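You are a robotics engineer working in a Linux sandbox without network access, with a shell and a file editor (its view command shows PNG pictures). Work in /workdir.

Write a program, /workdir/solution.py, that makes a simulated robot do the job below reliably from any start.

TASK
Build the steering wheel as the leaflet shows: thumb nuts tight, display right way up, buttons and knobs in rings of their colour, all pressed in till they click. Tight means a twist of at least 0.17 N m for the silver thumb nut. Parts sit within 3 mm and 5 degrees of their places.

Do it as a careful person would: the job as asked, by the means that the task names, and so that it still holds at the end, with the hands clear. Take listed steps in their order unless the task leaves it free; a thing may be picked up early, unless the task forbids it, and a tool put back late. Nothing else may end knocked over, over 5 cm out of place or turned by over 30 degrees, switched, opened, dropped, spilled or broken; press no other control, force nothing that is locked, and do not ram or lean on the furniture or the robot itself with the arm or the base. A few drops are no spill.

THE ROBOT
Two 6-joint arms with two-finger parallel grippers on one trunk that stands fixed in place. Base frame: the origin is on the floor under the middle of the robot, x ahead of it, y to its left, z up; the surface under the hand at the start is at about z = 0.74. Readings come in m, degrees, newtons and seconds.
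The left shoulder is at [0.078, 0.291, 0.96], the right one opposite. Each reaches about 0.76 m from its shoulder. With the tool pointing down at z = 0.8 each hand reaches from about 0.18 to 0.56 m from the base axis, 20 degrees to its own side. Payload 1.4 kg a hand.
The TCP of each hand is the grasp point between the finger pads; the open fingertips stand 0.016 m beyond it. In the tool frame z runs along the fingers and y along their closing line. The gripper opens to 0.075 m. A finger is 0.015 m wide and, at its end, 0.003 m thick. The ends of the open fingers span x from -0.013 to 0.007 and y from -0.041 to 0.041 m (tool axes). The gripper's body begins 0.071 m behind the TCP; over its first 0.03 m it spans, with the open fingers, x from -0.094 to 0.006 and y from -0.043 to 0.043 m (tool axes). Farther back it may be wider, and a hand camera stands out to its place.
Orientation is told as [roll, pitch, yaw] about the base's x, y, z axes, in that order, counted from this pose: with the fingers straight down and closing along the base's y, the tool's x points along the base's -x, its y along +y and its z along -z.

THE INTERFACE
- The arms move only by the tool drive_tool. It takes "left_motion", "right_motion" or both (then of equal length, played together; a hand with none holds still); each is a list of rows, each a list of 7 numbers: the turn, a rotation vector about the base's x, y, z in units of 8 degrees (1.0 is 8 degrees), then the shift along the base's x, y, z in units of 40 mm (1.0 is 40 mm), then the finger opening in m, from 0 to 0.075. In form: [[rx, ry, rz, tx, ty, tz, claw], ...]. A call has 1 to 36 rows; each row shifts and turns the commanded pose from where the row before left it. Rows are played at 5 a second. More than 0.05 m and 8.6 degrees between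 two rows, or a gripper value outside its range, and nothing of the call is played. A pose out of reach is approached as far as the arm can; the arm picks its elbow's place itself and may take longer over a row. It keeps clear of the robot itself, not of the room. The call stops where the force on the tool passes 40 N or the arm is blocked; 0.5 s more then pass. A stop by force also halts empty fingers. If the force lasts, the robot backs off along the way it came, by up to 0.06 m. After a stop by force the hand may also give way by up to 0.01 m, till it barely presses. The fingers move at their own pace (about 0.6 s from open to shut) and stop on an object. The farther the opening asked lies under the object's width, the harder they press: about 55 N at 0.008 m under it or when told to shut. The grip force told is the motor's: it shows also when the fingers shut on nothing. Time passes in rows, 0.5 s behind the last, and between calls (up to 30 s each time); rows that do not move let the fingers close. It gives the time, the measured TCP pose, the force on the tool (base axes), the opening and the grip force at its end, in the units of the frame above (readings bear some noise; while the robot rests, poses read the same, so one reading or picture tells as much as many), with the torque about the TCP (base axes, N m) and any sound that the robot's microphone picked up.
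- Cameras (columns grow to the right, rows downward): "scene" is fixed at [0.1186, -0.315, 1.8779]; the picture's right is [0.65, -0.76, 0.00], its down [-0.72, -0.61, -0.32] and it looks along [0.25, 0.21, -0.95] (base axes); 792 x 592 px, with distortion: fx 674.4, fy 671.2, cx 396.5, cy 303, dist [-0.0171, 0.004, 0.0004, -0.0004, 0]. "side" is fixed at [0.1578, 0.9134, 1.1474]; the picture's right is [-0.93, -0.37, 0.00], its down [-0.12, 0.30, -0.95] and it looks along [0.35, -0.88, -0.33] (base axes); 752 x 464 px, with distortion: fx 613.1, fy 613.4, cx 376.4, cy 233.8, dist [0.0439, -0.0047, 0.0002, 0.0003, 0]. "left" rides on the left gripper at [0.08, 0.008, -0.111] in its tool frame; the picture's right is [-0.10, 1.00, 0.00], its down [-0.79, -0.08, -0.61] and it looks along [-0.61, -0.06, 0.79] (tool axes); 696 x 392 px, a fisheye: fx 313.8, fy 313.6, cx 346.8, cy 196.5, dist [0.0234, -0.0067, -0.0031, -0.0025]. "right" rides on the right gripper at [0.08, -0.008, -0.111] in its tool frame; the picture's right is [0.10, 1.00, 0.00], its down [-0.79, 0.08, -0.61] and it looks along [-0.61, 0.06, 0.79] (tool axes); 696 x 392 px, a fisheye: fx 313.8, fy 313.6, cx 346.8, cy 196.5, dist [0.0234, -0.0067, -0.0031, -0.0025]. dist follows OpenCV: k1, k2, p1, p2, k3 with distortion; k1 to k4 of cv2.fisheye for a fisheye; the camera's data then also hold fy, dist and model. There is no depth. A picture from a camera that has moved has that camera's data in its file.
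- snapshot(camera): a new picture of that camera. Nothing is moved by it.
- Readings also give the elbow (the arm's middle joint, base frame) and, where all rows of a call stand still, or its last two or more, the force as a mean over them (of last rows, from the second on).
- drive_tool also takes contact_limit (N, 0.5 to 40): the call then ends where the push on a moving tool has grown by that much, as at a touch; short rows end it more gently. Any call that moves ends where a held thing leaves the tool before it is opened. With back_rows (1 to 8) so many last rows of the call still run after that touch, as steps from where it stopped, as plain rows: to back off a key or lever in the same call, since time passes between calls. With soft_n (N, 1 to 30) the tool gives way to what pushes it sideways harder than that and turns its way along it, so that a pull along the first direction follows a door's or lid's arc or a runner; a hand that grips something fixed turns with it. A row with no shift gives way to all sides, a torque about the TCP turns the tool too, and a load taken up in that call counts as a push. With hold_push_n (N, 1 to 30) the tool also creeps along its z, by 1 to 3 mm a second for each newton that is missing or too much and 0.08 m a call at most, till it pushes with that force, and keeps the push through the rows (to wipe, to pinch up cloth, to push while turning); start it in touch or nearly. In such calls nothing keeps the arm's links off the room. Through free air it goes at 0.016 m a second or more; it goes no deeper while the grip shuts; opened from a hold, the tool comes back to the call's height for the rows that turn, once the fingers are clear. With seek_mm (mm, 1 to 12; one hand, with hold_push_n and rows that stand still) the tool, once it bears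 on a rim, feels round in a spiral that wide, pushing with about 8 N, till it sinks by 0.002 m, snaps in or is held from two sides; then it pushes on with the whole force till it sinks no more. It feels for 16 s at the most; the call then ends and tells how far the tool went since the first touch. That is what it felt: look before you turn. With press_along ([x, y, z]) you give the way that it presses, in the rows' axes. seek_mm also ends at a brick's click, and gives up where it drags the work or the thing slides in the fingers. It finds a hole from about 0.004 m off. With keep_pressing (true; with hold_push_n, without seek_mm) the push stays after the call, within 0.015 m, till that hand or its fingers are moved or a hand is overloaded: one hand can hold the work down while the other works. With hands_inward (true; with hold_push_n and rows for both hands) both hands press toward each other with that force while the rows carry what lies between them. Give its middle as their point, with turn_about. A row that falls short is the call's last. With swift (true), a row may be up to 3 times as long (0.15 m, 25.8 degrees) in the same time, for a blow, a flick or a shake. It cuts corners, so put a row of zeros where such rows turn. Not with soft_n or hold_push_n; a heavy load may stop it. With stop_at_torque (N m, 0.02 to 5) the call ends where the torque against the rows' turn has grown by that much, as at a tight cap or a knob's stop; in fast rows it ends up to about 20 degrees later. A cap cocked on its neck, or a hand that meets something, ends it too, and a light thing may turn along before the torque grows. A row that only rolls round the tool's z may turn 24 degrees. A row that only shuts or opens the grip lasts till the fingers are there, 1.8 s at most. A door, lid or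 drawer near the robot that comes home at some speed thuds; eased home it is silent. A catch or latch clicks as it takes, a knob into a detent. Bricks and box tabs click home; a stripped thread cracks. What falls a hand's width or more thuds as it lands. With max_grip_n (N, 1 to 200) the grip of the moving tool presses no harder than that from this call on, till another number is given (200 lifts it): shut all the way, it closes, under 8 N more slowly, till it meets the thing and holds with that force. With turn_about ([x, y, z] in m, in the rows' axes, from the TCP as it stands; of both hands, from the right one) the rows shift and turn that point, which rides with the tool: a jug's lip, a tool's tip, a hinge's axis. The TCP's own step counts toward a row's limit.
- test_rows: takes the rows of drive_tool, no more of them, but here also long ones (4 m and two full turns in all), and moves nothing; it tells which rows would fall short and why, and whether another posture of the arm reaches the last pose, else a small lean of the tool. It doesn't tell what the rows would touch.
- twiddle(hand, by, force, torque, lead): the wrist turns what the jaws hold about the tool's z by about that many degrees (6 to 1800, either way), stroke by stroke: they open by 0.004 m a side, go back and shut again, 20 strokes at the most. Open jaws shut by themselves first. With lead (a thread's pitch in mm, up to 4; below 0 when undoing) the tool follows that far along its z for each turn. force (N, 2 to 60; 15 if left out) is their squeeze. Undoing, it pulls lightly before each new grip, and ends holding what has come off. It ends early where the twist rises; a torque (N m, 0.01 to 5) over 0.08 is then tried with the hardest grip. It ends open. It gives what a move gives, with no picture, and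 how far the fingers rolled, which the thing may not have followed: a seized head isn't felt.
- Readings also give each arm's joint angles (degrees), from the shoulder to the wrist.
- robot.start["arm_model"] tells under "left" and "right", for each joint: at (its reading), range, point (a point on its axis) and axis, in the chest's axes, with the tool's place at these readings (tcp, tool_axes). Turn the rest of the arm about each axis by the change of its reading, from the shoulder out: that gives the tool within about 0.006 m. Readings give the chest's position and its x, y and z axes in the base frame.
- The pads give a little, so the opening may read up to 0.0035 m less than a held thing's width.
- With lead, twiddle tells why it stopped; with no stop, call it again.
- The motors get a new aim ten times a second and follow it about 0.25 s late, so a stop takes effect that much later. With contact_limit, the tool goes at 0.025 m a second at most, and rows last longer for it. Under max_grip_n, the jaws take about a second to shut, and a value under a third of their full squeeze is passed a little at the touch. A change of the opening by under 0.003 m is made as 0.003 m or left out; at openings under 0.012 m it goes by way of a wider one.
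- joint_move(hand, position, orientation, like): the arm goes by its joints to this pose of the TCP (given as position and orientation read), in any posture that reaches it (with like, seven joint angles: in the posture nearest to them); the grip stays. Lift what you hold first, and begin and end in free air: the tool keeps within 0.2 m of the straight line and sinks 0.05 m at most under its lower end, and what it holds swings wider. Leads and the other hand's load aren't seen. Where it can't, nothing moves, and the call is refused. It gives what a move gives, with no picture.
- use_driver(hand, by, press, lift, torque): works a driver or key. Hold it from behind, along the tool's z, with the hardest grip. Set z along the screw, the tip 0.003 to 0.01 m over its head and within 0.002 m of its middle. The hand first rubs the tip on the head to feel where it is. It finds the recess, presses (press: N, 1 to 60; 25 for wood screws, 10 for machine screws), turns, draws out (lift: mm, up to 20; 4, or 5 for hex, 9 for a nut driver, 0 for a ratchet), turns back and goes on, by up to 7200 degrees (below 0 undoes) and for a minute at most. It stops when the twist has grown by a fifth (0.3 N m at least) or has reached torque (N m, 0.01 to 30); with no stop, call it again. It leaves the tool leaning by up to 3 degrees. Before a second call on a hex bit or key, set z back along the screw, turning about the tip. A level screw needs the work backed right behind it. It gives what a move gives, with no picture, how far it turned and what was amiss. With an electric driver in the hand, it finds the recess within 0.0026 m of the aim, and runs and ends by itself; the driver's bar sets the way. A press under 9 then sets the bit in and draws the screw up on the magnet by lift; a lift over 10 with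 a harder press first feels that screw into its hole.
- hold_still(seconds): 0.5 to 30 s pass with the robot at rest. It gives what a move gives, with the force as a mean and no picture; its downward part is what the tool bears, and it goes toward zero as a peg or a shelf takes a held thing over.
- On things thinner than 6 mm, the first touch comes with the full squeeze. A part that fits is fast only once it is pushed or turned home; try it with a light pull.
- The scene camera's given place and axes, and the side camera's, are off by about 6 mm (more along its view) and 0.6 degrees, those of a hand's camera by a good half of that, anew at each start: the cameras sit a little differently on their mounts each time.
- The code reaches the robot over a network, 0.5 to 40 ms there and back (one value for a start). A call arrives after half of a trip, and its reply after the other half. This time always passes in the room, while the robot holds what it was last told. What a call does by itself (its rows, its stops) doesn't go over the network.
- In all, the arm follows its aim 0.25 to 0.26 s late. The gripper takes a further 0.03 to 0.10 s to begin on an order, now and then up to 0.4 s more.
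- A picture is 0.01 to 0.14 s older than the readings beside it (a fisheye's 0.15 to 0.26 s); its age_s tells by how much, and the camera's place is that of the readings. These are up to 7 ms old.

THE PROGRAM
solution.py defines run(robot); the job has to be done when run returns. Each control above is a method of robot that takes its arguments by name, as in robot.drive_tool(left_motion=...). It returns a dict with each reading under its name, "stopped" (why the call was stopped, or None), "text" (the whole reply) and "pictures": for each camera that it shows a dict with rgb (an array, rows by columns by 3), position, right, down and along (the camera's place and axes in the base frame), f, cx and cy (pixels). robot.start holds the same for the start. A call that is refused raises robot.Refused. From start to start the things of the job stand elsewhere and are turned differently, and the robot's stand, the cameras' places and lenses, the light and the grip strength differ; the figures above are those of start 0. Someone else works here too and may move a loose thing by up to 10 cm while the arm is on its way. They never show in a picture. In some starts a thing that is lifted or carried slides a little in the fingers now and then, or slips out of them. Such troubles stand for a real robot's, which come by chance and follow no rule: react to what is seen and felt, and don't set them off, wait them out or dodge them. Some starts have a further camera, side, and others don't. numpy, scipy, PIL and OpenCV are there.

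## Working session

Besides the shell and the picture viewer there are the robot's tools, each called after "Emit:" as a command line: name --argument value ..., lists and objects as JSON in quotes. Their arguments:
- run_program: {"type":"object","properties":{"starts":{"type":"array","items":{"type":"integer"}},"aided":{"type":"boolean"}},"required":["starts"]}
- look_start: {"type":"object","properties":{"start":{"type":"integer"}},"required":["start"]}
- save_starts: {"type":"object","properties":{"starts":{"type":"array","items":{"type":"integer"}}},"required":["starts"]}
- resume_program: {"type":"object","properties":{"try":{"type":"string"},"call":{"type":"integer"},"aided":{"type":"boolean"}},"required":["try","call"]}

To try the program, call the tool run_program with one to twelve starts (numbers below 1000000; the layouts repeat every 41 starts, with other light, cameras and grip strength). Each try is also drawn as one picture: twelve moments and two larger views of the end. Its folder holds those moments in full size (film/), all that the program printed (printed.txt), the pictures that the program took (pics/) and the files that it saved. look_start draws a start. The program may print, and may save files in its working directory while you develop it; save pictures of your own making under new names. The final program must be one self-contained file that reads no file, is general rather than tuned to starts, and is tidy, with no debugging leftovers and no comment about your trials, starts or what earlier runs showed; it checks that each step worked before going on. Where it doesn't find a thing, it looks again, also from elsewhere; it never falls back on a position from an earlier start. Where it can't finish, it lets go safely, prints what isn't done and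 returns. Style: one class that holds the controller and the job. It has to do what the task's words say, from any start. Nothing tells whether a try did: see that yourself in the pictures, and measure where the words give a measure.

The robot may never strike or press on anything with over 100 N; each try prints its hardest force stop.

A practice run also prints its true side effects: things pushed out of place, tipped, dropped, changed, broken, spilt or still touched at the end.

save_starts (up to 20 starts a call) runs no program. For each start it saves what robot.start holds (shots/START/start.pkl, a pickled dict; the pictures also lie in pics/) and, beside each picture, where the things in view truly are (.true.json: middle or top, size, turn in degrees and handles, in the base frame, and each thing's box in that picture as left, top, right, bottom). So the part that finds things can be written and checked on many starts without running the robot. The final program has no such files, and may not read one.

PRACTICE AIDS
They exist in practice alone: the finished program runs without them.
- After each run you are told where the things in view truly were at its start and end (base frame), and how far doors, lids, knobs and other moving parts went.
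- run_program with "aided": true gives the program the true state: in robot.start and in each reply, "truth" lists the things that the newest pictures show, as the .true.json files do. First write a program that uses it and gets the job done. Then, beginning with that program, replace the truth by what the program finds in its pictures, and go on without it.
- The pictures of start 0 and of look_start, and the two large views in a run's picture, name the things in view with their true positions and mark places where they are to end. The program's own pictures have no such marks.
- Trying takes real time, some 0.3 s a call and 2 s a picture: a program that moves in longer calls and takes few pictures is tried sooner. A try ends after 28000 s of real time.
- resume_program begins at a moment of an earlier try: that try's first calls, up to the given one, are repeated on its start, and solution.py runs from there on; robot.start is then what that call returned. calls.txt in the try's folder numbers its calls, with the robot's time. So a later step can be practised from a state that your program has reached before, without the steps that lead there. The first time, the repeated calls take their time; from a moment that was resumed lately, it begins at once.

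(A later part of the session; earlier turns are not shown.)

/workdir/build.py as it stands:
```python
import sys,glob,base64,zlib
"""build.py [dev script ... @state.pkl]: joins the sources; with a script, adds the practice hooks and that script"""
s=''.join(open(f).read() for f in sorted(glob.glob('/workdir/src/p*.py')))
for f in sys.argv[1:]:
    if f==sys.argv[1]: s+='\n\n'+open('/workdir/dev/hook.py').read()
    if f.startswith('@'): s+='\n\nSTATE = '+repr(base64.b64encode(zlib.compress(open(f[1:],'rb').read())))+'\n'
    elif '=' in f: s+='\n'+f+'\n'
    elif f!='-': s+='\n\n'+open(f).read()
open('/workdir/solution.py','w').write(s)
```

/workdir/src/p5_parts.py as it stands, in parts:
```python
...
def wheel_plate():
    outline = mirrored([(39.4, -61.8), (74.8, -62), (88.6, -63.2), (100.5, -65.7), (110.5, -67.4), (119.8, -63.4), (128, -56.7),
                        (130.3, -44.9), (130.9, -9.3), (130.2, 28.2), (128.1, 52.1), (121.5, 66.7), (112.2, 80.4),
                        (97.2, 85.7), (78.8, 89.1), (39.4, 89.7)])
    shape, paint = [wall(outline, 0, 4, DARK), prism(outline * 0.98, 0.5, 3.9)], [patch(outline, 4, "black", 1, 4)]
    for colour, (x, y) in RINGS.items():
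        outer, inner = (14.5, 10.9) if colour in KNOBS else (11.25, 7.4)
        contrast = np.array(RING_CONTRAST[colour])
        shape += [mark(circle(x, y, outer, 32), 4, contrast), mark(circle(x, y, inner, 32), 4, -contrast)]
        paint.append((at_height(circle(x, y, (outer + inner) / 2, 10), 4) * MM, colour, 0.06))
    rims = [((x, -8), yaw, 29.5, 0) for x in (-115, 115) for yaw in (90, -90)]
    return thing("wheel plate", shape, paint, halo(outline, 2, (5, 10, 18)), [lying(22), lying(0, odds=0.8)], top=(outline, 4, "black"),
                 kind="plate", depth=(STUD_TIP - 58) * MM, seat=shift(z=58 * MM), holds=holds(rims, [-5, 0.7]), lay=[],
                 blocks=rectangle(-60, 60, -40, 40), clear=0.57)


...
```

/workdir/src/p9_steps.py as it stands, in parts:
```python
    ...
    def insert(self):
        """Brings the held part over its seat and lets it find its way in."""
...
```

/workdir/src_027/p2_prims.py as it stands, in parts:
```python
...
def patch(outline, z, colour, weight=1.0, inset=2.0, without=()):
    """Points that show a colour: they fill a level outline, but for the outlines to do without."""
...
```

```bash
cd /workdir && python - <<'E'
import sys; sys.path.insert(0,'dev'); from ed import *
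sub(P5,'[patch(outline, 4, "black", 1, 4)]','[patch(outline, 4, "rubber", 1, 4)]')
E
python build.py - MAXFAIL=3 && cat dev/hook.py && timeout 500 python dev/smoke.py 3 14 2>&1 | tail -20
```

```text
# ---- practice hooks
import pickle, time as _time, traceback
np.set_printoptions(precision=1, suppress=True, linewidth=220)
U6 = np.array([1e3, 1e3, 1e3, 57.3, 57.3, 57.3])
_W = WheelBuilder
_state = dict(calls=0, truth=None, time=0.0, fails={})
_log = open('log.txt', 'w')
STATE, MAXFAIL, STOP_AFTER, PICS = None, 4, None, True
def say(*a): print(f"[{_state['calls']}]", *a, file=_log, flush=True)
NAMES = {'paddle bar': ('shift paddle bar', (0, -.4, 2)), 'spacer': ('wheel spacer', (0, -8, 7)), 'wheel plate': ('steering wheel plate', (0, 11, 2)), 'clamp plate': ('clamp plate', (0, -8, 4)), 'display': ('dash display', (0, 0, 4))}
for _c in BUTTONS: NAMES[_c + ' button'] = (_c + ' push button', (0, 0, .5))
for _c in KNOBS: NAMES[_c + ' knob'] = (_c + ' rotary knob', (0, 0, 3))
for _i in range(3): NAMES[f'thumb nut {_i + 1}'] = ('silver thumb nut', (0, 0, 6.3))
def show(T): return np.r_[T[:3, 3] * 1e3, heading(T[:3, 0]), math.degrees(math.acos(min(T[2, 2], 1)))]
def showtool(T): return np.r_[T[:3, 3] * 1e3, wrap(heading(T[:3, 1]) - 90), math.degrees(math.atan2(-T[2, 0], -T[2, 2])), math.degrees(math.asin(T[2, 1]))]
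def true_of(b, name, T=None):
    if name not in NAMES or not _state['truth'] or name not in b.value: return ''
    T = b.where(name) if T is None else T
    n, c = NAMES[name]; P = carry(T, np.array(c) * MM); L = [t for t in _state['truth'] if t['name'] == n]
    if not L: return ''
    t = min(L, key=lambda t: np.linalg.norm(P - t['centre']))
    return f"| true {(np.array(t['centre']) * 1e3).round().astype(int)} y{t['yaw']:.0f} t{t['tilt']} bel-true {(P - t['centre']) * 1e3} y{heading(T[:3, 0]):.0f} t{show(T)[4]:.0f}"
def _short(s):
    for a, c in (('the force on the tool changed by as much as was asked', 'TOUCH'), ("; the commanded pose now lies on the row's line, as far along as the tool got", ''), ('; the commanded pose is now the measured one', ''), ('stopped in ', ''), (' (right hand)', ''), (' (left hand)', '')): s = s.replace(a, c)
    return s
class _Spy:
    def __init__(s, robot): s._r = robot; s.start = robot.start; s.Refused = robot.Refused; _state['truth'] = robot.start.get('truth')
    def __getattr__(s, name):
        f = getattr(s._r, name)
        def call(**kw):
            try: r = f(**kw)
            finally: _state['calls'] += 1
            if r.get('truth'): _state['truth'] = r['truth']
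            _state['time'] = r.get('time', _state['time'])
            extra = {k.replace('the left tool ', '').replace('the right tool ', '')[:24]: v for k, v in r.items() if 'joints allow' not in k and k not in ('taken', 'stops so far', 'text', 'pictures', 'truth', 'stopped', 'time', 'chest position', 'chest axes') and not k.startswith(('left_', 'right_', 'left joints', 'right joints', 'taken', 'stopped in'))}
            if name == 'drive_tool':
                h = 'left' if 'left_motion' in kw else 'right'; o = {k: v for k, v in kw.items() if 'motion' not in k and k != 'press_along'}
                say(f"    d {h[0]} n{len(kw[h + '_motion'])} t{r['time']:.0f}", showtool(_state['b'].truly(h, r)).round().astype(int), 'e%.0f' % r.get(h + '_joint angles', [0] * 4)[3], o or '', 'F', np.array(r.get(h + '_mean force', r[h + '_contact_force'])), 'tz', r[h + '_torque'][2], 'w%.1f g%.0f' % (r[h + '_grip_width'] * 1e3, r[h + '_gripper_force']), 'HEARD ' + str(extra.pop('heard')) if 'heard' in extra else '', _short(r.get('stopped') or ''), extra or '')
            elif 'heard' in r: say('    HEARD in', name, r['heard'])
            return r
        return call
_init = _W.__init__
def _init2(self, robot): _state['b'] = self; _init(self, _Spy(robot))
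_W.truly = lambda b, h, r: b.true_arm(h, arm_angles(h, told_tool(r, h)))[0]
_W.__init__ = _init2
_KEYS = ('value', 'carrier', 'slot', 'angles', 'opening', 'told_mount', 'known', 'seated', 'blocks', 'false_places')
_snap = _W.snap
def _snap2(self, camera):
    v = _snap(self, camera); v['n'] = _state['calls']
    if PICS:
        v['draw'] = cv2.resize((255 * (v['picture']['rgb'] / 255.) ** .75).astype(np.uint8), None, fx=2, fy=2, interpolation=cv2.INTER_CUBIC)
        cv2.imwrite(f"o{v['n']:04d}.jpg", v['draw'][:, :, ::-1], [cv2.IMWRITE_JPEG_QUALITY, 80])
        pickle.dump(dict(picture={k: x for k, x in v['picture'].items() if k != 'rgb'}, name=camera, belief={k: getattr(self, k) for k in _KEYS}, spread=self.spread.astype(np.float32),
                     reading={k: x for k, x in self.reading.items() if k not in ('pictures', 'text', 'truth')}, truth=_state['truth']), open(f"s{v['n']:04d}.pkl", 'wb'))
    return v
_W.snap = _snap2
def _dots(b, view, name, shape, T, good):
    if not PICS: return
    view['camera'] = b.where(view['name'] + ' camera')
    t = edge_table(view, shape or b.things[name]['shape'], T, b.screens(view, name), 3)
    if t is not None:
        ok = (t['weights'] * np.exp(-.5 * (t['offsets'] / .8) ** 2)).sum(1) > .2
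        for p, o in zip(t['pixels'], ok): cv2.circle(view['draw'], tuple(np.round(((p + .5) * 2 - .5) * 8).astype(int)), 7, ((0, 255, 0) if good else (255, 255, 0)) if o else (255, 0, 255), -1, cv2.LINE_AA, 3)
        cv2.imwrite(f"o{view['n']:04d}.jpg", view['draw'][:, :, ::-1], [cv2.IMWRITE_JPEG_QUALITY, 80])
_observe = _W.observe
def _observe2(self, view, name, *a, **k):
    box, used = [], []; m, ac = self.measure, self.accept
    self.measure = lambda *a, **k: box.append(m(*a, **k)) or box[-1]
    self.accept = lambda f: (used.append(f), ac(f))
    try: good = _observe(self, view, name, *a, **k)
    finally: del self.measure, self.accept
    f = used[-1] if used else box[0]
    _dots(self, view, name, k.get('shape'), self.where(name), good)
    held = self.held and self.held['part']['name'] == name
    say(f"   see {view['name'][0]} {name} {'ok' if good else 'NO'}{' WIDE' if f is not box[0] else ''}", '/'.join('%.2f' % x['merit'] for x in box), f"n{f['count']}", f['step'] * U6, 'sd', np.sqrt(np.diag(f['doubt'])) * U6, true_of(self, name))
    return good
_W.observe = _observe2
_note = _W.note
def _note2(self, view, s):
    _note(self, view, s); n = s['item']['name']; _dots(self, view, n, None, self.where(n), True)
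    say(f"   spot {view['name'][0]} {n} {s['score']:.2f} p{s['paint']:.2f} e{s['share']:.2f} r{s['rest']}", show(self.where(n)).round().astype(int), true_of(self, n))
_W.note = _note2
def _trace(fn, text=None, after=None):
    f = getattr(_W, fn)
    def g(self, *a, **k):
        if text: say(' ', fn, text(self, *a, **k))
        try: r = f(self, *a, **k)
        except Trouble as e:
            if not hasattr(e, 'said'): e.said = 1; say('TROUBLE in', fn, e)
            raise
        if after: say(' ', fn, '->', after(self, r, *a, **k))
        return r
    setattr(_W, fn, g)
_trace('plan', after=lambda b, w, p, *a, **k: w and f"{w['hand']} cost {w['cost']:.2f} tool {showtool(b.resting(p) @ w['poses']).round().astype(int)} rel pitch {math.degrees(math.acos(-w['poses'][2, 2])):.0f} w{w['widths'] * 1e3:.1f} " + ('seat' if w['straight'] else 'relay' if 'lying' in w else 'ROUGH %.0f %.0f' % tuple(np.degrees(np.arcsin(w['poses'][[0, 2], 1])))))
_trace('plan_load', after=lambda b, w, a: f"sq{b.held.get('square')} w{b.held['width'] * 1e3:.1f} " + ('seat' if w is None else f"place {show(w).round().astype(int)} tool {showtool(b.load_at(w)).round().astype(int)}"))
_trace('plan_drag', after=lambda b, r, p: f"{r[0]} tool {showtool(r[1]).round().astype(int)} move {r[2] * 1e3} from {show(b.resting(p)).round().astype(int)} to {show(r[3]).round().astype(int)}")
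_trace('search', lambda b, items: [i['name'] for i in items][:4], lambda b, r, items: ['missing'] + [i['name'] for i in items if i['name'] not in b.known])
_trace('height_over_seat', after=lambda b, r: '%.1f' % (r * 1e3))
_trace('look_at_work', after=lambda b, r, h: (step_between(b.seat_of(b.held['part']), b.where(b.held['part']['name']))[:3] * 1e3, 'tilt %.1f' % show(b.where(b.held['part']['name']))[4]))
_trace('seen_at_seat', after=lambda b, r, h, p: (None if r is None else r * U6, true_of(b, p['name'], b.seat_of(p))))
_trace('plan_strokes', after=lambda b, r, p: (r[0], 'pitch %.0f' % showtool(r[1])[4], round(r[2]), round(r[3])))
for _fn in ('pick', 'locate', 'confirm', 'advance', 'approach', 'inspect', 'insert', 'seat', 'tighten', 'travel', 'drive'): _trace(_fn)
for _fn in ('recover', 'lay_down', 'release', 'press_home', 'drag', 'distrust', 'press', 'set_down', 'check_over'):
    if hasattr(_W, _fn): _trace(_fn, lambda *a, **k: '')
_work = _W.work_on
def _work2(self, part, aside=False):
    n = part['name']
    if n in self.done: return True
    if STOP_AFTER and STOP_AFTER in self.done: raise Trouble('enough')
    if _state['fails'].get(n, 0) >= MAXFAIL:
        if part['kind'] == 'plate': raise Trouble('gave up on ' + n)
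        say('GIVE UP', n); print('GIVE UP', n); self.done.append(n); return True
    d = {k: v for k, v in self.__dict__.items() if k not in ('robot', 'parts', 'fixtures', 'things') and not callable(v)}
    d['reading'] = {k: v for k, v in self.reading.items() if k not in ('pictures', 'truth')}; d['calls'] = _state['calls']
    if not self.held: pickle.dump(d, open(f"c{_state['calls']:04d}.pkl", 'wb'))
    say('====', n, 'aside' * aside, 't%.0f' % _state['time'])
    ok = _work(self, part, aside)
    if not ok: _state['fails'][n] = _state['fails'].get(n, 0) + 1
    return ok
_W.work_on = _work2
_over = _W.check_over
def _over2(self):
    gone = [n for n in self.done if _state['fails'].get(n, 0) >= MAXFAIL]; self.done = [n for n in self.done if n not in gone]; _over(self); self.done += gone
_W.check_over = _over2
_hemmed = _W.is_hemmed_in
_W.is_hemmed_in = lambda self, part: not self.seated and _hemmed(self, part)
def restore(robot):
    import base64, zlib
    d = pickle.loads(zlib.decompress(base64.b64decode(STATE))); _state['calls'] = d.pop('calls')
    b = WheelBuilder.__new__(WheelBuilder); b.__dict__.update(d); b.robot = _Spy(robot); _state['b'] = b
    if isinstance(b.seated, list): b.seated = {n: .0065 for n in b.seated}; b.efforts = b.presses; b.overturned = set()
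    for h in HANDS:
        if h + ' stand' not in b.value:
            b.believe(h + ' stand', np.zeros(6), STAND); b.value[h + ' stand'] = np.r_[-b.stand(h), 0, 0, 0]
    if isinstance(b.false_places, dict): b.tried_places = {n: [] for n in b.false_places}; b.false_places = []
    b.fixtures, b.parts = make_fixtures(), make_parts(); b.things = {i['name']: i for i in b.fixtures + b.parts}; b.survey = lambda: None
    return b
def run(robot):
    try: (restore(robot) if STATE else WheelBuilder(robot)).run()
    except Exception: say(traceback.format_exc()); raise
    say('END t%.0f' % _state['time'])
The steering wheel is built.
3 robot time 1161 calls 518 cpu 70
The steering wheel is built.
14 robot time 1212 calls 1049 cpu 71
```

Emit:
run_program --starts '[3,14,21,49,2,35,80,10,5,42,29,33]' --aided true

```text
start 3: the program ran to its end; ended at 1917 s after 1050 calls; force stops 0; side effects: none; picture: runs/029_start3/film.png
truly, at the start (base frame, m): shift paddle bar middle [0.292, 0.155, 0.764], turned -99.0 degrees; wheel spacer middle [0.587, -0.221, 0.747], turned -112.0 degrees; steering wheel plate middle [0.523, 0.098, 0.764], turned -104.0 degrees; clamp plate middle [0.297, -0.367, 0.744], turned -179.0 degrees; silver thumb nut middle [0.376, -0.041, 0.746], turned -34.0 degrees; silver thumb nut middle [0.383, -0.125, 0.746], turned -38.0 degrees; silver thumb nut middle [0.379, -0.22, 0.746], turned 73.0 degrees; red push button middle [0.329, -0.213, 0.749], turned -47.0 degrees; yellow push button middle [0.381, 0.086, 0.749], turned -117.0 degrees; white push button middle [0.353, -0.267, 0.749], turned -71.0 degrees; green push button middle [0.213, -0.211, 0.749], turned 53.0 degrees; orange push button middle [0.245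, -0.283, 0.749], turned 1.0 degrees; blue push button middle [0.252, -0.147, 0.749], turned -67.0 degrees; purple rotary knob middle [0.416, -0.458, 0.755], turned -86.0 degrees; gold rotary knob middle [0.439, -0.616, 0.751], turned 74.0 degrees; dash display middle [0.63, -0.486, 0.752], turned 104.0 degrees
truly, at the end (base frame, m): shift paddle bar middle [0.488, -0.145, 0.782], turned -90.0 degrees; wheel spacer middle [0.479, -0.145, 0.791], turned -90.0 degrees; steering wheel plate middle [0.498, -0.145, 0.8], turned -90.0 degrees; clamp plate middle [0.479, -0.146, 0.806], turned -89.0 degrees; silver thumb nut middle [0.497, -0.172, 0.816], turned -98.0 degrees; silver thumb nut middle [0.461, -0.145, 0.816], turned -39.0 degrees; silver thumb nut middle [0.497, -0.118, 0.816], turned 16.0 degrees; red push button middle [0.549, -0.046, 0.804], turned 138.0 degrees; yellow push button middle [0.559, -0.079, 0.803], turned 120.0 degrees; white push button middle [0.523, -0.082, 0.803], turned 169.0 degrees; green push button middle [0.549, -0.242, 0.803], turned -127.0 degrees; orange push button middle [0.559, -0.209, 0.804], turned -129.0 degrees; blue push button middle [0.523, -0.206, 0.803], turned -169.0 degrees; purple rotary knob middle [0.451, -0.091, 0.805], turned -37.0 degrees; gold rotary knob middle [0.451, -0.198, 0.805], turned 128.0 degrees; dash display middle [0.549, -0.144, 0.806], turned -90.0 degrees
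Trouble: the fingers met something beside the blue button.
The steering wheel is built.

start 14: the program ran to its end; ended at 1983 s after 1049 calls; force stops 0; side effects: none; picture: runs/029_start14/film.png
truly, at the start (base frame, m): shift paddle bar middle [0.383, 0.258, 0.764], turned -120.0 degrees; wheel spacer middle [0.361, -0.236, 0.747], turned 73.0 degrees; steering wheel plate middle [0.629, 0.225, 0.764], turned -123.0 degrees; clamp plate middle [0.385, -0.517, 0.744], turned -92.0 degrees; silver thumb nut middle [0.383, 0.02, 0.746], turned 53.0 degrees; silver thumb nut middle [0.378, -0.099, 0.746], turned -101.0 degrees; silver thumb nut middle [0.38, -0.155, 0.746], turned -96.0 degrees; red push button middle [0.288, -0.119, 0.758], turned -90.0 degrees; yellow push button middle [0.232, 0.118, 0.749], turned 160.0 degrees; white push button middle [0.32, -0.046, 0.749], turned -86.0 degrees; green push button middle [0.285, 0.093, 0.749], turned 115.0 degrees; orange push button middle [0.238, -0.272, 0.749], turned 69.0 degrees; blue push button middle [0.231, -0.134, 0.749], turned 19.0 degrees; purple rotary knob middle [0.46, -0.427, 0.755], turned -89.0 degrees; gold rotary knob middle [0.544, -0.6, 0.751], turned 170.0 degrees; dash display middle [0.683, -0.491, 0.752], turned 32.0 degrees
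truly, at the end (base frame, m): shift paddle bar middle [0.487, -0.095, 0.782], turned -91.0 degrees; wheel spacer middle [0.478, -0.095, 0.791], turned -90.0 degrees; steering wheel plate middle [0.498, -0.095, 0.8], turned -90.0 degrees; clamp plate middle [0.479, -0.095, 0.806], turned -90.0 degrees; silver thumb nut middle [0.497, -0.122, 0.816], turned 83.0 degrees; silver thumb nut middle [0.461, -0.095, 0.816], turned -94.0 degrees; silver thumb nut middle [0.497, -0.068, 0.816], turned -76.0 degrees; red push button middle [0.549, 0.003, 0.803], turned -59.0 degrees; yellow push button middle [0.559, -0.03, 0.803], turned 119.0 degrees; white push button middle [0.523, -0.033, 0.803], turned -165.0 degrees; green push button middle [0.548, -0.193, 0.803], turned -90.0 degrees; orange push button middle [0.558, -0.16, 0.804], turned -153.0 degrees; blue push button middle [0.522, -0.157, 0.803], turned 157.0 degrees; purple rotary knob middle [0.451, -0.041, 0.805], turned -49.0 degrees; gold rotary knob middle [0.451, -0.149, 0.805], turned -143.0 degrees; dash display middle [0.549, -0.095, 0.806], turned -90.0 degrees
The steering wheel is built.

start 21: the program ran to its end; ended at 1995 s after 1051 calls; force stops 0; side effects: none; picture: runs/029_start21/film.png
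truly, at the start (base frame, m): shift paddle bar middle [0.304, 0.243, 0.764], turned -88.0 degrees; wheel spacer middle [0.319, -0.193, 0.747], turned -160.0 degrees; steering wheel plate middle [0.46, 0.207, 0.764], turned -99.0 degrees; clamp plate middle [0.305, -0.356, 0.744], turned 167.0 degrees; silver thumb nut middle [0.32, 0.085, 0.746], turned -4.0 degrees; silver thumb nut middle [0.324, -0.057, 0.746], turned -83.0 degrees; silver thumb nut middle [0.3, -0.105, 0.746], turned -106.0 degrees; red push button middle [0.186, -0.101, 0.749], turned -46.0 degrees; yellow push button middle [0.19, 0.055, 0.749], turned 32.0 degrees; white push button middle [0.252, -0.27, 0.749], turned -97.0 degrees; green push button middle [0.188, 0.001, 0.749], turned 8.0 degrees; orange push button middle [0.201, -0.291, 0.749], turned -86.0 degrees; blue push button middle [0.31, 0.043, 0.749], turned 24.0 degrees; purple rotary knob middle [0.41, -0.344, 0.755], turned -92.0 degrees; gold rotary knob middle [0.434, -0.484, 0.751], turned 167.0 degrees; dash display middle [0.476, -0.376, 0.756], turned -92.0 degrees
truly, at the end (base frame, m): shift paddle bar middle [0.437, -0.046, 0.782], turned -90.0 degrees; wheel spacer middle [0.429, -0.046, 0.791], turned -90.0 degrees; steering wheel plate middle [0.448, -0.045, 0.8], turned -89.0 degrees; clamp plate middle [0.429, -0.045, 0.806], turned -89.0 degrees; silver thumb nut middle [0.447, -0.018, 0.816], turned -26.0 degrees; silver thumb nut middle [0.411, -0.045, 0.816], turned -170.0 degrees; silver thumb nut middle [0.447, -0.072, 0.816], turned -156.0 degrees; red push button middle [0.498, 0.053, 0.803], turned -116.0 degrees; yellow push button middle [0.508, 0.021, 0.803], turned -143.0 degrees; white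 push button middle [0.472, 0.017, 0.803], turned 165.0 degrees; green push button middle [0.5, -0.143, 0.803], turned -164.0 degrees; orange push button middle [0.51, -0.109, 0.803], turned -33.0 degrees; blue push button middle [0.474, -0.107, 0.803], turned -96.0 degrees; purple rotary knob middle [0.4, 0.008, 0.805], turned -43.0 degrees; gold rotary knob middle [0.402, -0.1, 0.805], turned -141.0 degrees; dash display middle [0.499, -0.045, 0.806], turned -89.0 degrees
Trouble: the fingers met something beside the red button.
Trouble: the fingers met something beside the red button.
The steering wheel is built.

start 49: the program ran to its end; ended at 1945 s after 1053 calls; force stops 0; side effects: none; picture: runs/029_start49/film.png
truly, at the start (base frame, m): shift paddle bar middle [0.222, 0.227, 0.764], turned -116.0 degrees; wheel spacer middle [0.303, -0.296, 0.747], turned 97.0 degrees; steering wheel plate middle [0.541, 0.141, 0.764], turned -90.0 degrees; clamp plate middle [0.614, -0.485, 0.744], turned -112.0 degrees; silver thumb nut middle [0.33, -0.044, 0.746], turned -40.0 degrees; silver thumb nut middle [0.334, -0.11, 0.746], turned -106.0 degrees; silver thumb nut middle [0.31, -0.186, 0.746], turned 64.0 degrees; red push button middle [0.245, -0.088, 0.758], turned -91.0 degrees; yellow push button middle [0.183, 0.076, 0.749], turned -27.0 degrees; white push button middle [0.187, -0.143, 0.749], turned -79.0 degrees; green push button middle [0.192, -0.004, 0.749], turned -31.0 degrees; orange push button middle [0.2, -0.345, 0.749], turned 72.0 degrees; blue push button middle [0.184, -0.078, 0.749], turned -26.0 degrees; purple rotary knob middle [0.41, -0.435, 0.755], turned -90.0 degrees; gold rotary knob middle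 [0.303, -0.504, 0.751], turned -133.0 degrees; dash display middle [0.477, -0.465, 0.756], turned -90.0 degrees
truly, at the end (base frame, m): shift paddle bar middle [0.437, -0.095, 0.782], turned -90.0 degrees; wheel spacer middle [0.429, -0.096, 0.791], turned -90.0 degrees; steering wheel plate middle [0.448, -0.095, 0.8], turned -89.0 degrees; clamp plate middle [0.429, -0.095, 0.806], turned -89.0 degrees; silver thumb nut middle [0.411, -0.095, 0.816], turned -89.0 degrees; silver thumb nut middle [0.447, -0.068, 0.816], turned -113.0 degrees; silver thumb nut middle [0.447, -0.122, 0.816], turned 59.0 degrees; red push button middle [0.498, 0.003, 0.803], turned -45.0 degrees; yellow push button middle [0.183, 0.076, 0.749], turned -27.0 degrees; white push button middle [0.472, -0.033, 0.803], turned 163.0 degrees; green push button middle [0.499, -0.193, 0.804], turned -28.0 degrees; orange push button middle [0.509, -0.16, 0.803], turned -163.0 degrees; blue push button middle [0.473, -0.157, 0.803], turned -123.0 degrees; purple rotary knob middle [0.4, -0.042, 0.805], turned -39.0 degrees; gold rotary knob middle [0.401, -0.15, 0.805], turned -54.0 degrees; dash display middle [0.499, -0.095, 0.806], turned -89.0 degrees
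Trouble: the thumb nut 3 is not tight.
Trouble: the fingers met something beside the yellow button.
Trouble: the fingers met something beside the green button.
Trouble: the fingers met something beside the yellow button.
Trouble: the fingers met something beside the green button.
Trouble: the fingers met something beside the yellow button.
GIVE UP yellow button
The steering wheel is built.

start 2: the program ran to its end; ended at 2361 s after 1228 calls; force stops 3, the hardest at 42 N; side effects: none; picture: runs/029_start2/film.png
truly, at the start (base frame, m): shift paddle bar middle [0.411, 0.355, 0.764], turned -103.0 degrees; wheel spacer middle [0.461, -0.336, 0.747], turned 77.0 degrees; steering wheel plate middle [0.583, 0.29, 0.764], turned -87.0 degrees; clamp plate middle [0.358, -0.271, 0.744], turned -119.0 degrees; silver thumb nut middle [0.489, 0.085, 0.746], turned -157.0 degrees; silver thumb nut middle [0.462, -0.108, 0.746], turned -86.0 degrees; silver thumb nut middle [0.486, 0.023, 0.746], turned 170.0 degrees; red push button middle [0.394, -0.05, 0.758], turned 137.0 degrees; yellow push button middle [0.356, 0.224, 0.749], turned 88.0 degrees; white push button middle [0.337, -0.102, 0.749], turned 132.0 degrees; green push button middle [0.317, 0.162, 0.749], turned -175.0 degrees; orange push button middle [0.388, -0.175, 0.749], turned 63.0 degrees; blue push button middle [0.392, 0.048, 0.758], turned -89.0 degrees; purple rotary knob middle [0.586, -0.336, 0.755], turned -108.0 degrees; gold rotary knob middle [0.432, -0.437, 0.751], turned 143.0 degrees; dash display middle [0.64, -0.386, 0.756], turned -108.0 degrees
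truly, at the end (base frame, m): shift paddle bar middle [0.587, 0.004, 0.782], turned -90.0 degrees; wheel spacer middle [0.579, 0.005, 0.791], turned -90.0 degrees; steering wheel plate middle [0.598, 0.005, 0.8], turned -90.0 degrees; clamp plate middle [0.579, 0.004, 0.806], turned -90.0 degrees; silver thumb nut middle [0.597, -0.022, 0.816], turned -136.0 degrees; silver thumb nut middle [0.597, 0.032, 0.816], turned -63.0 degrees; silver thumb nut middle [0.561, 0.005, 0.816], turned 163.0 degrees; red push button middle [0.649, 0.103, 0.803], turned 169.0 degrees; yellow push button middle [0.659, 0.07, 0.803], turned 136.0 degrees; white push button middle [0.623, 0.067, 0.803], turned -153.0 degrees; green push button middle [0.649, -0.093, 0.803], turned -90.0 degrees; orange push button middle [0.659, -0.06, 0.803], turned -155.0 degrees; blue push button middle [0.623, -0.057, 0.803], turned -106.0 degrees; purple rotary knob middle [0.551, 0.059, 0.805], turned -80.0 degrees; gold rotary knob middle [0.551, -0.049, 0.805], turned -161.0 degrees; dash display middle [0.649, 0.005, 0.806], turned -90.0 degrees
Trouble: the thumb nut 2 is not tight.
Trouble: the fingers met something beside the white button.
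Trouble: the display did not click.
Trouble: the display did not click.
Trouble: the right grip did not click.
Trouble: the right grip did not click.
The steering wheel is built.

start 35: the program ran to its end; ended at 2278 s after 1119 calls; force stops 0; side effects: none; picture: runs/029_start35/film.png
truly, at the start (base frame, m): shift paddle bar middle [0.464, 0.352, 0.764], turned -111.0 degrees; wheel spacer middle [0.374, -0.353, 0.747], turned -80.0 degrees; steering wheel plate middle [0.65, 0.271, 0.764], turned -97.0 degrees; clamp plate middle [0.472, -0.367, 0.744], turned 103.0 degrees; silver thumb nut middle [0.46, 0.045, 0.746], turned 128.0 degrees; silver thumb nut middle [0.451, -0.037, 0.746], turned -136.0 degrees; silver thumb nut middle [0.442, -0.109, 0.746], turned 42.0 degrees; red push button middle [0.457, 0.12, 0.749], turned -104.0 degrees; yellow push button middle [0.327, 0.21, 0.749], turned -117.0 degrees; white push button middle [0.344, -0.052, 0.749], turned -93.0 degrees; green push button middle [0.335, -0.001, 0.749], turned 69.0 degrees; orange push button middle [0.344, -0.117, 0.749], turned 132.0 degrees; blue push button middle [0.388, 0.029, 0.758], turned -90.0 degrees; purple rotary knob middle [0.478, -0.276, 0.751], turned 176.0 degrees; gold rotary knob middle [0.477, -0.451, 0.751], turned -153.0 degrees; dash display middle [0.703, -0.364, 0.756], turned -63.0 degrees
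truly, at the end (base frame, m): shift paddle bar middle [0.588, 0.005, 0.782], turned -90.0 degrees; wheel spacer middle [0.58, 0.005, 0.791], turned -90.0 degrees; steering wheel plate middle [0.598, 0.004, 0.8], turned -90.0 degrees; clamp plate middle [0.578, 0.005, 0.806], turned -90.0 degrees; silver thumb nut middle [0.561, 0.005, 0.816], turned 114.0 degrees; silver thumb nut middle [0.597, 0.032, 0.816], turned -135.0 degrees; silver thumb nut middle [0.597, -0.022, 0.816], turned 53.0 degrees; red push button middle [0.649, 0.103, 0.803], turned 152.0 degrees; yellow push button middle [0.659, 0.07, 0.803], turned 112.0 degrees; white push button middle [0.623, 0.066, 0.803], turned 161.0 degrees; green push button middle [0.649, -0.094, 0.804], turned -122.0 degrees; orange push button middle [0.659, -0.06, 0.803], turned 5.0 degrees; blue push button middle [0.623, -0.058, 0.803], turned -110.0 degrees; purple rotary knob middle [0.551, 0.058, 0.805], turned -150.0 degrees; gold rotary knob middle [0.551, -0.05, 0.805], turned -98.0 degrees; dash display middle [0.508, -0.323, 0.758], turned -177.0 degrees
Trouble: the thumb nut 2 is not tight.
Trouble: the display cannot be brought over its seat.
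Trouble: the display does not show under the fingers.
Trouble: the display does not show under the fingers.
GIVE UP display
The steering wheel is built.

start 80: the program ran to its end; ended at 2339 s after 1170 calls; force stops 1, the hardest at 42 N; side effects: none; picture: runs/029_start80/film.png
truly, at the start (base frame, m): shift paddle bar middle [0.45, 0.254, 0.764], turned -82.0 degrees; wheel spacer middle [0.708, -0.09, 0.747], turned 174.0 degrees; steering wheel plate middle [0.646, 0.154, 0.764], turned -96.0 degrees; clamp plate middle [0.38, -0.257, 0.744], turned 170.0 degrees; silver thumb nut middle [0.487, 0.007, 0.746], turned 173.0 degrees; silver thumb nut middle [0.471, -0.042, 0.746], turned -99.0 degrees; silver thumb nut middle [0.467, -0.123, 0.746], turned -36.0 degrees; red push button middle [0.316, -0.06, 0.749], turned -140.0 degrees; yellow push button middle [0.436, 0.102, 0.749], turned -74.0 degrees; white push button middle [0.339, -0.165, 0.749], turned -93.0 degrees; green push button middle [0.388, 0.027, 0.758], turned -90.0 degrees; orange push button middle [0.506, -0.239, 0.749], turned 133.0 degrees; blue push button middle [0.444, 0.03, 0.749], turned -150.0 degrees; purple rotary knob middle [0.467, -0.313, 0.751], turned 126.0 degrees; gold rotary knob middle [0.51, -0.489, 0.751], turned 61.0 degrees; dash display middle [0.698, -0.36, 0.756], turned -73.0 degrees
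truly, at the end (base frame, m): shift paddle bar middle [0.587, -0.046, 0.782], turned -91.0 degrees; wheel spacer middle [0.579, -0.045, 0.791], turned -90.0 degrees; steering wheel plate middle [0.598, -0.046, 0.8], turned -91.0 degrees; clamp plate middle [0.578, -0.045, 0.806], turned -90.0 degrees; silver thumb nut middle [0.597, -0.018, 0.816], turned -171.0 degrees; silver thumb nut middle [0.561, -0.045, 0.816], turned -108.0 degrees; silver thumb nut middle [0.597, -0.072, 0.816], turned -40.0 degrees; red push button middle [0.65, 0.052, 0.804], turned 149.0 degrees; yellow push button middle [0.66, 0.019, 0.803], turned 106.0 degrees; white push button middle [0.624, 0.016, 0.803], turned 163.0 degrees; green push button middle [0.648, -0.144, 0.803], turned -115.0 degrees; orange push button middle [0.658, -0.111, 0.803], turned -122.0 degrees; blue push button middle [0.622, -0.108, 0.803], turned 160.0 degrees; purple rotary knob middle [0.552, 0.009, 0.805], turned 165.0 degrees; gold rotary knob middle [0.55, -0.099, 0.805], turned 119.0 degrees; dash display middle [0.649, -0.046, 0.806], turned -91.0 degrees
Trouble: the spacer does not show under the fingers.
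The steering wheel is built.

start 10: the program ran to its end; ended at 2134 s after 1070 calls; force stops 1, the hardest at 40 N; side effects: none; picture: runs/029_start10/film.png
truly, at the start (base frame, m): shift paddle bar middle [0.329, 0.342, 0.764], turned -105.0 degrees; wheel spacer middle [0.3, -0.243, 0.747], turned 16.0 degrees; steering wheel plate middle [0.57, 0.303, 0.764], turned -66.0 degrees; clamp plate middle [0.402, -0.201, 0.744], turned -158.0 degrees; silver thumb nut middle [0.389, 0.038, 0.746], turned 140.0 degrees; silver thumb nut middle [0.435, -0.035, 0.746], turned -23.0 degrees; silver thumb nut middle [0.387, -0.036, 0.746], turned 3.0 degrees; red push button middle [0.282, -0.019, 0.749], turned 85.0 degrees; yellow push button middle [0.386, 0.183, 0.749], turned -45.0 degrees; white push button middle [0.302, -0.171, 0.749], turned 127.0 degrees; green push button middle [0.338, 0.077, 0.758], turned -90.0 degrees; orange push button middle [0.338, -0.115, 0.758], turned -90.0 degrees; blue push button middle [0.294, 0.064, 0.749], turned 80.0 degrees; purple rotary knob middle [0.513, -0.336, 0.755], turned -83.0 degrees; gold rotary knob middle [0.382, -0.47, 0.751], turned 75.0 degrees; dash display middle [0.583, -0.359, 0.756], turned -83.0 degrees
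truly, at the end (base frame, m): shift paddle bar middle [0.537, 0.004, 0.782], turned -89.0 degrees; wheel spacer middle [0.529, 0.005, 0.791], turned -91.0 degrees; steering wheel plate middle [0.548, 0.005, 0.8], turned -90.0 degrees; clamp plate middle [0.528, 0.005, 0.806], turned -90.0 degrees; silver thumb nut middle [0.511, 0.005, 0.816], turned 130.0 degrees; silver thumb nut middle [0.547, 0.032, 0.816], turned -25.0 degrees; silver thumb nut middle [0.547, -0.022, 0.816], turned -10.0 degrees; red push button middle [0.599, 0.103, 0.803], turned 151.0 degrees; yellow push button middle [0.609, 0.07, 0.803], turned 178.0 degrees; white push button middle [0.573, 0.067, 0.803], turned 164.0 degrees; green push button middle [0.599, -0.093, 0.803], turned -125.0 degrees; orange push button middle [0.609, -0.06, 0.803], turned -146.0 degrees; blue push button middle [0.573, -0.057, 0.803], turned -163.0 degrees; purple rotary knob middle [0.501, 0.059, 0.805], turned -38.0 degrees; gold rotary knob middle [0.501, -0.049, 0.805], turned 144.0 degrees; dash display middle [0.599, 0.005, 0.806], turned -90.0 degrees
Trouble: the clamp plate does not show under the fingers.
The steering wheel is built.

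start 5: the program ran to its end; ended at 2171 s after 1188 calls; force stops 3, the hardest at 43 N; side effects: none; picture: runs/029_start5/film.png
truly, at the start (base frame, m): shift paddle bar middle [0.281, 0.183, 0.764], turned -112.0 degrees; wheel spacer middle [0.474, -0.6, 0.747], turned 71.0 degrees; steering wheel plate middle [0.511, 0.25, 0.764], turned -93.0 degrees; clamp plate middle [0.377, -0.356, 0.744], turned -61.0 degrees; silver thumb nut middle [0.366, 0.011, 0.746], turned 135.0 degrees; silver thumb nut middle [0.386, -0.092, 0.746], turned -132.0 degrees; silver thumb nut middle [0.344, -0.273, 0.746], turned 97.0 degrees; red push button middle [0.222, -0.129, 0.749], turned -85.0 degrees; yellow push button middle [0.288, 0.025, 0.758], turned -90.0 degrees; white push button middle [0.325, -0.191, 0.749], turned -58.0 degrees; green push button middle [0.235, -0.052, 0.749], turned 117.0 degrees; orange push button middle [0.389, -0.275, 0.749], turned -9.0 degrees; blue push button middle [0.327, -0.067, 0.749], turned 89.0 degrees; purple rotary knob middle [0.499, -0.417, 0.755], turned -76.0 degrees; gold rotary knob middle [0.372, -0.434, 0.751], turned 25.0 degrees; dash display middle [0.571, -0.431, 0.756], turned -76.0 degrees
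truly, at the end (base frame, m): shift paddle bar middle [0.486, -0.095, 0.782], turned -90.0 degrees; wheel spacer middle [0.478, -0.095, 0.791], turned -90.0 degrees; steering wheel plate middle [0.498, -0.095, 0.8], turned -90.0 degrees; clamp plate middle [0.48, -0.095, 0.806], turned -90.0 degrees; silver thumb nut middle [0.497, -0.068, 0.816], turned 118.0 degrees; silver thumb nut middle [0.461, -0.095, 0.816], turned -161.0 degrees; silver thumb nut middle [0.497, -0.122, 0.816], turned 113.0 degrees; red push button middle [0.549, 0.004, 0.803], turned 152.0 degrees; yellow push button middle [0.559, -0.029, 0.803], turned -114.0 degrees; white push button middle [0.523, -0.033, 0.803], turned 133.0 degrees; green push button middle [0.549, -0.192, 0.803], turned 162.0 degrees; orange push button middle [0.56, -0.159, 0.802], turned -180.0 degrees; blue push button middle [0.523, -0.157, 0.803], turned -130.0 degrees; purple rotary knob middle [0.451, -0.041, 0.805], turned -36.0 degrees; gold rotary knob middle [0.451, -0.149, 0.805], turned 72.0 degrees; dash display middle [0.494, 0.141, 0.752], turned -95.0 degrees
Trouble: the left grip does not show under the fingers.
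Trouble: the thumb nut 1 is not tight.
Trouble: the orange button did not click.
Trouble: the orange button did not click.
Trouble: the display does not show under the fingers.
Trouble: the display slipped out of the fingers.
Trouble: the display is nowhere to be seen.
GIVE UP display
The steering wheel is built.

start 42: the program ran to its end; ended at 1574 s after 891 calls; force stops 1, the hardest at 45 N; side effects: none; picture: runs/029_start42/film.png
truly, at the start (base frame, m): shift paddle bar middle [0.543, -0.164, 0.764], turned -120.0 degrees; wheel spacer middle [0.187, -0.449, 0.747], turned -52.0 degrees; steering wheel plate middle [0.681, -0.26, 0.764], turned -137.0 degrees; clamp plate middle [0.116, -0.534, 0.744], turned -86.0 degrees; silver thumb nut middle [0.372, -0.331, 0.746], turned -78.0 degrees; silver thumb nut middle [0.308, -0.381, 0.746], turned 69.0 degrees; silver thumb nut middle [0.277, -0.416, 0.746], turned 120.0 degrees; red push button middle [0.296, -0.323, 0.758], turned -135.0 degrees; yellow push button middle [0.428, -0.142, 0.749], turned 23.0 degrees; white push button middle [0.262, -0.357, 0.758], turned -135.0 degrees; green push button middle [0.347, -0.197, 0.749], turned -151.0 degrees; orange push button middle [0.19, -0.365, 0.749], turned 157.0 degrees; blue push button middle [0.255, -0.275, 0.749], turned -105.0 degrees; purple rotary knob middle [0.208, -0.632, 0.755], turned -124.0 degrees; gold rotary knob middle [0.05, -0.751, 0.751], turned -102.0 degrees; dash display middle [0.246, -0.695, 0.756], turned -124.0 degrees
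truly, at the end (base frame, m): shift paddle bar middle [0.454, -0.446, 0.782], turned -135.0 degrees; wheel spacer middle [0.448, -0.441, 0.791], turned -135.0 degrees; steering wheel plate middle [0.462, -0.454, 0.8], turned -135.0 degrees; clamp plate middle [0.448, -0.441, 0.806], turned -135.0 degrees; silver thumb nut middle [0.48, -0.435, 0.816], turned -88.0 degrees; silver thumb nut middle [0.442, -0.473, 0.816], turned 3.0 degrees; silver thumb nut middle [0.436, -0.429, 0.816], turned 127.0 degrees; red push button middle [0.567, -0.421, 0.803], turned -52.0 degrees; yellow push button middle [0.551, -0.451, 0.803], turned 145.0 degrees; white push button middle [0.524, -0.428, 0.803], turned 135.0 degrees; green push button middle [0.429, -0.559, 0.803], turned 135.0 degrees; orange push button middle [0.459, -0.543, 0.803], turned -151.0 degrees; blue push button middle [0.436, -0.516, 0.803], turned -179.0 degrees; purple rotary knob middle [0.467, -0.383, 0.805], turned -76.0 degrees; gold rotary knob middle [0.391, -0.459, 0.805], turned -97.0 degrees; dash display middle [0.498, -0.49, 0.806], turned -135.0 degrees
Trouble: the arm was stopped on its way.
The steering wheel is built.

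start 29: the program ran to its end; ended at 2234 s after 1223 calls; force stops 3, the hardest at 46 N; side effects: none; picture: runs/029_start29/film.png
truly, at the start (base frame, m): shift paddle bar middle [0.307, 0.244, 0.764], turned -114.0 degrees; wheel spacer middle [0.369, -0.323, 0.747], turned -96.0 degrees; steering wheel plate middle [0.532, 0.121, 0.764], turned -80.0 degrees; clamp plate middle [0.278, -0.38, 0.744], turned 2.0 degrees; silver thumb nut middle [0.364, -0.01, 0.746], turned 57.0 degrees; silver thumb nut middle [0.363, -0.071, 0.746], turned -73.0 degrees; silver thumb nut middle [0.352, -0.125, 0.746], turned -59.0 degrees; red push button middle [0.239, -0.121, 0.749], turned 63.0 degrees; yellow push button middle [0.26, 0.097, 0.749], turned -102.0 degrees; white push button middle [0.351, -0.177, 0.749], turned 30.0 degrees; green push button middle [0.343, 0.073, 0.749], turned 125.0 degrees; orange push button middle [0.366, -0.246, 0.749], turned -28.0 degrees; blue push button middle [0.288, -0.071, 0.758], turned -90.0 degrees; purple rotary knob middle [0.46, -0.435, 0.755], turned -90.0 degrees; gold rotary knob middle [0.593, -0.435, 0.751], turned 136.0 degrees; dash display middle [0.7, -0.416, 0.752], turned -123.0 degrees
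truly, at the end (base frame, m): shift paddle bar middle [0.487, -0.096, 0.782], turned -91.0 degrees; wheel spacer middle [0.479, -0.095, 0.791], turned -90.0 degrees; steering wheel plate middle [0.498, -0.095, 0.8], turned -90.0 degrees; clamp plate middle [0.479, -0.095, 0.806], turned -90.0 degrees; silver thumb nut middle [0.461, -0.095, 0.816], turned 27.0 degrees; silver thumb nut middle [0.497, -0.122, 0.816], turned -99.0 degrees; silver thumb nut middle [0.497, -0.068, 0.816], turned -67.0 degrees; red push button middle [0.548, 0.003, 0.803], turned 159.0 degrees; yellow push button middle [0.559, -0.03, 0.803], turned 86.0 degrees; white push button middle [0.523, -0.033, 0.803], turned 159.0 degrees; green push button middle [0.549, -0.193, 0.803], turned -141.0 degrees; orange push button middle [0.559, -0.16, 0.803], turned -102.0 degrees; blue push button middle [0.523, -0.157, 0.803], turned -132.0 degrees; purple rotary knob middle [0.451, -0.041, 0.805], turned -38.0 degrees; gold rotary knob middle [0.451, -0.149, 0.805], turned 165.0 degrees; dash display middle [0.549, -0.095, 0.806], turned -90.0 degrees
Trouble: the thumb nut 1 is not tight.
Trouble: the blue button slipped out of the fingers.
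Trouble: the right grip did not click.
Trouble: the right grip did not click.
Trouble: the right grip did not click.
GIVE UP right grip
The steering wheel is built.

start 33: the program ran to its end; ended at 2167 s after 1173 calls; force stops 0; side effects: none; picture: runs/029_start33/film.png
truly, at the start (base frame, m): shift paddle bar middle [0.282, 0.23, 0.764], turned -111.0 degrees; wheel spacer middle [0.29, -0.381, 0.747], turned 36.0 degrees; steering wheel plate middle [0.515, 0.174, 0.764], turned -112.0 degrees; clamp plate middle [0.562, -0.611, 0.744], turned -96.0 degrees; silver thumb nut middle [0.356, -0.029, 0.746], turned -92.0 degrees; silver thumb nut middle [0.373, -0.073, 0.746], turned 92.0 degrees; silver thumb nut middle [0.374, -0.174, 0.746], turned -161.0 degrees; red push button middle [0.248, -0.107, 0.749], turned 153.0 degrees; yellow push button middle [0.363, 0.029, 0.749], turned -111.0 degrees; white push button middle [0.297, -0.292, 0.749], turned 15.0 degrees; green push button middle [0.302, 0.076, 0.749], turned 75.0 degrees; orange push button middle [0.327, -0.125, 0.749], turned -148.0 degrees; blue push button middle [0.237, 0.019, 0.749], turned -60.0 degrees; purple rotary knob middle [0.393, -0.398, 0.755], turned -99.0 degrees; gold rotary knob middle [0.383, -0.457, 0.755], turned -99.0 degrees; dash display middle [0.58, -0.481, 0.752], turned -62.0 degrees
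truly, at the end (base frame, m): shift paddle bar middle [0.487, -0.095, 0.782], turned -90.0 degrees; wheel spacer middle [0.479, -0.095, 0.791], turned -90.0 degrees; steering wheel plate middle [0.498, -0.095, 0.8], turned -90.0 degrees; clamp plate middle [0.479, -0.095, 0.806], turned -90.0 degrees; silver thumb nut middle [0.497, -0.068, 0.816], turned -123.0 degrees; silver thumb nut middle [0.461, -0.095, 0.816], turned 30.0 degrees; silver thumb nut middle [0.497, -0.122, 0.816], turned -167.0 degrees; red push button middle [0.549, 0.003, 0.804], turned -89.0 degrees; yellow push button middle [0.559, -0.03, 0.802], turned 131.0 degrees; white push button middle [0.523, -0.033, 0.803], turned 167.0 degrees; green push button middle [0.549, -0.193, 0.803], turned 161.0 degrees; orange push button middle [0.559, -0.16, 0.803], turned -152.0 degrees; blue push button middle [0.523, -0.157, 0.803], turned -150.0 degrees; purple rotary knob middle [0.451, -0.041, 0.805], turned -57.0 degrees; gold rotary knob middle [0.451, -0.149, 0.805], turned -63.0 degrees; dash display middle [0.549, -0.095, 0.806], turned -90.0 degrees
Trouble: the seat of the yellow button does not show.
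Trouble: the display does not go in.
The steering wheel is built.
```

```bash
cd /workdir && cp -r src src_029 && cat dev/K dev/L && for s in 49 35 5 29 2; do echo "--- $s"; grep "====\|TROUBLE\|leant" runs/029_start$s/log.txt | cut -c1-110 | tail -22; done
```

```text
#!/bin/bash
# K run start from to [width]: the key lines of a log
/workdir/dev/L $1 $2 $3 $4 400 | grep -v " see . wheel plate ok\| see . jig ok" | grep -v " d [lr] n[0-9]* t[0-9]* \[[^]]*\] e[0-9]* \({'contact_limit': 15} \)\?F \[[^]]*\] tz [-0-9.]* w[0-9.]* g[0-9]* *$" | sed "s/sd \[[^]]*\]//; s/ n[0-9]* \[[^]]*\]//; s/{'hold_push_n': \([0-9.]*\)}/P\1/; s/tz [-0-9.]* //; s/ t[0-9]* \[/ [/" | cut -c1-${5:-150}
#!/bin/bash
# L run start from to [width]: lines of a log
awk -v a=$3 -v b=$4 '{n=substr($1,2,length($1)-2)+0} n>=a && n<=b' /workdir/runs/*$1_start$2/log.txt | sed 's/  */ /g; s/\[ /[/g; s/ \]/]/g; s/np.float64//g; s/array//g' | cut -c1-${5:-190}
--- 49
[523] ==== blue button  t1056
[549] ==== blue button  t1112
[600] ==== yellow button  t1188
[612] TROUBLE in pick the fingers met something beside the yellow button
[613] ==== orange button  t1218
[635] ==== orange button  t1262
[697] ==== red button  t1364
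[733] ==== green button  t1422
[744] TROUBLE in pick the fingers met something beside the green button
[746] ==== yellow button  t1447
[758] TROUBLE in pick the fingers met something beside the yellow button
[759] ==== green button  t1482
[770] TROUBLE in pick the fingers met something beside the green button
[772] ==== yellow button  t1512
[784] TROUBLE in pick the fingers met something beside the yellow button
[786] ==== green button  t1549
[808] ==== green button  t1594
[842] ==== purple knob  t1648
[877] ==== gold knob  t1708
[911] ==== display  t1759
[949] ==== left grip  t1815
[989] ==== right grip  t1869
--- 35
[529] ==== thumb nut 2  t1303
[557] ==== white button  t1353
[579] ==== white button  t1392
[611] ==== blue button  t1440
[650] ==== yellow button  t1503
[687] ==== orange button  t1566
[711] ==== orange button  t1615
[748] ==== red button  t1676
[780] ==== green button  t1735
[803] ==== green button  t1783
[836] ==== purple knob  t1834
[875] ==== gold knob  t1893
[911] ==== display  t1951
[937] ==== display  t1992
[963] TROUBLE in insert the display cannot be brought over its seat
[973] ==== display  t2059
[984] TROUBLE in approach the display does not show under the fingers
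[985] ==== display  t2079
[994] TROUBLE in approach the display does not show under the fingers
[995] ==== left grip  t2097
[1034] ==== right grip  t2152
[1056] ==== right grip  t2195
--- 5
[655] ==== orange button  t1325
[677] ==== orange button  t1365
[730] TROUBLE in advance the orange button did not click
[731] ==== red button  t1442
[786] ==== green button  t1540
[808] ==== green button  t1582
[841] ==== orange button  t1634
[860] TROUBLE in advance the orange button did not click
[861] ==== orange button  t1659
[880] ==== purple knob  t1681
[920] ==== gold knob  t1738
[954] ==== display  t1788
[979] ==== display  t1833
[989] TROUBLE in approach the display does not show under the fingers
[990] ==== display  t1858
[1011] ==== display  t1897
[1029] TROUBLE in drive the display slipped out of the fingers
[1030] ==== display  t1934
[1064] TROUBLE in locate the display is nowhere to be seen
[1065] ==== left grip  t2001
[1089] ==== left grip  t2040
[1132] ==== right grip  t2101
--- 29
[566] ==== yellow button  t1158
[600] ==== orange button  t1217
[623] ==== orange button  t1265
[656] ==== red button  t1319
[679] ==== red button  t1371
[713] ==== green button  t1424
[736] ==== green button  t1467
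[776] ==== blue button  t1536
[806] ==== blue button  t1601
[857] ==== purple knob  t1679
[897] ==== gold knob  t1736
[934] ==== display  t1790
[960] ==== display  t1836
[1003] ==== left grip  t1912
[1061] ==== right grip  t2002
[1083] ==== right grip  t2039
[1105] ==== right grip  t2075
[1163] TROUBLE in advance the right grip did not click
[1164] ==== right grip  t2168
[1184] TROUBLE in advance the right grip did not click
[1185] ==== right grip  t2193
[1205] TROUBLE in advance the right grip did not click
--- 2
[573] ==== blue button  t1371
[612] ==== yellow button  t1428
[644] ==== orange button  t1482
[667] ==== orange button  t1530
[723] ==== red button  t1611
[760] ==== green button  t1670
[787] ==== green button  t1724
[820] ==== white button  t1777
[844] ==== white button  t1827
[878] ==== purple knob  t1883
[915] ==== gold knob  t1943
[953] ==== display  t1996
[1017] TROUBLE in advance the display did not click
[1018] ==== display  t2092
[1039] TROUBLE in advance the display did not click
[1040] ==== display  t2118
[1060] ==== left grip  t2142
[1098] ==== right grip  t2198
[1158] TROUBLE in advance the right grip did not click
[1159] ==== right grip  t2284
[1179] TROUBLE in advance the right grip did not click
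[1180] ==== right grip  t2309
```

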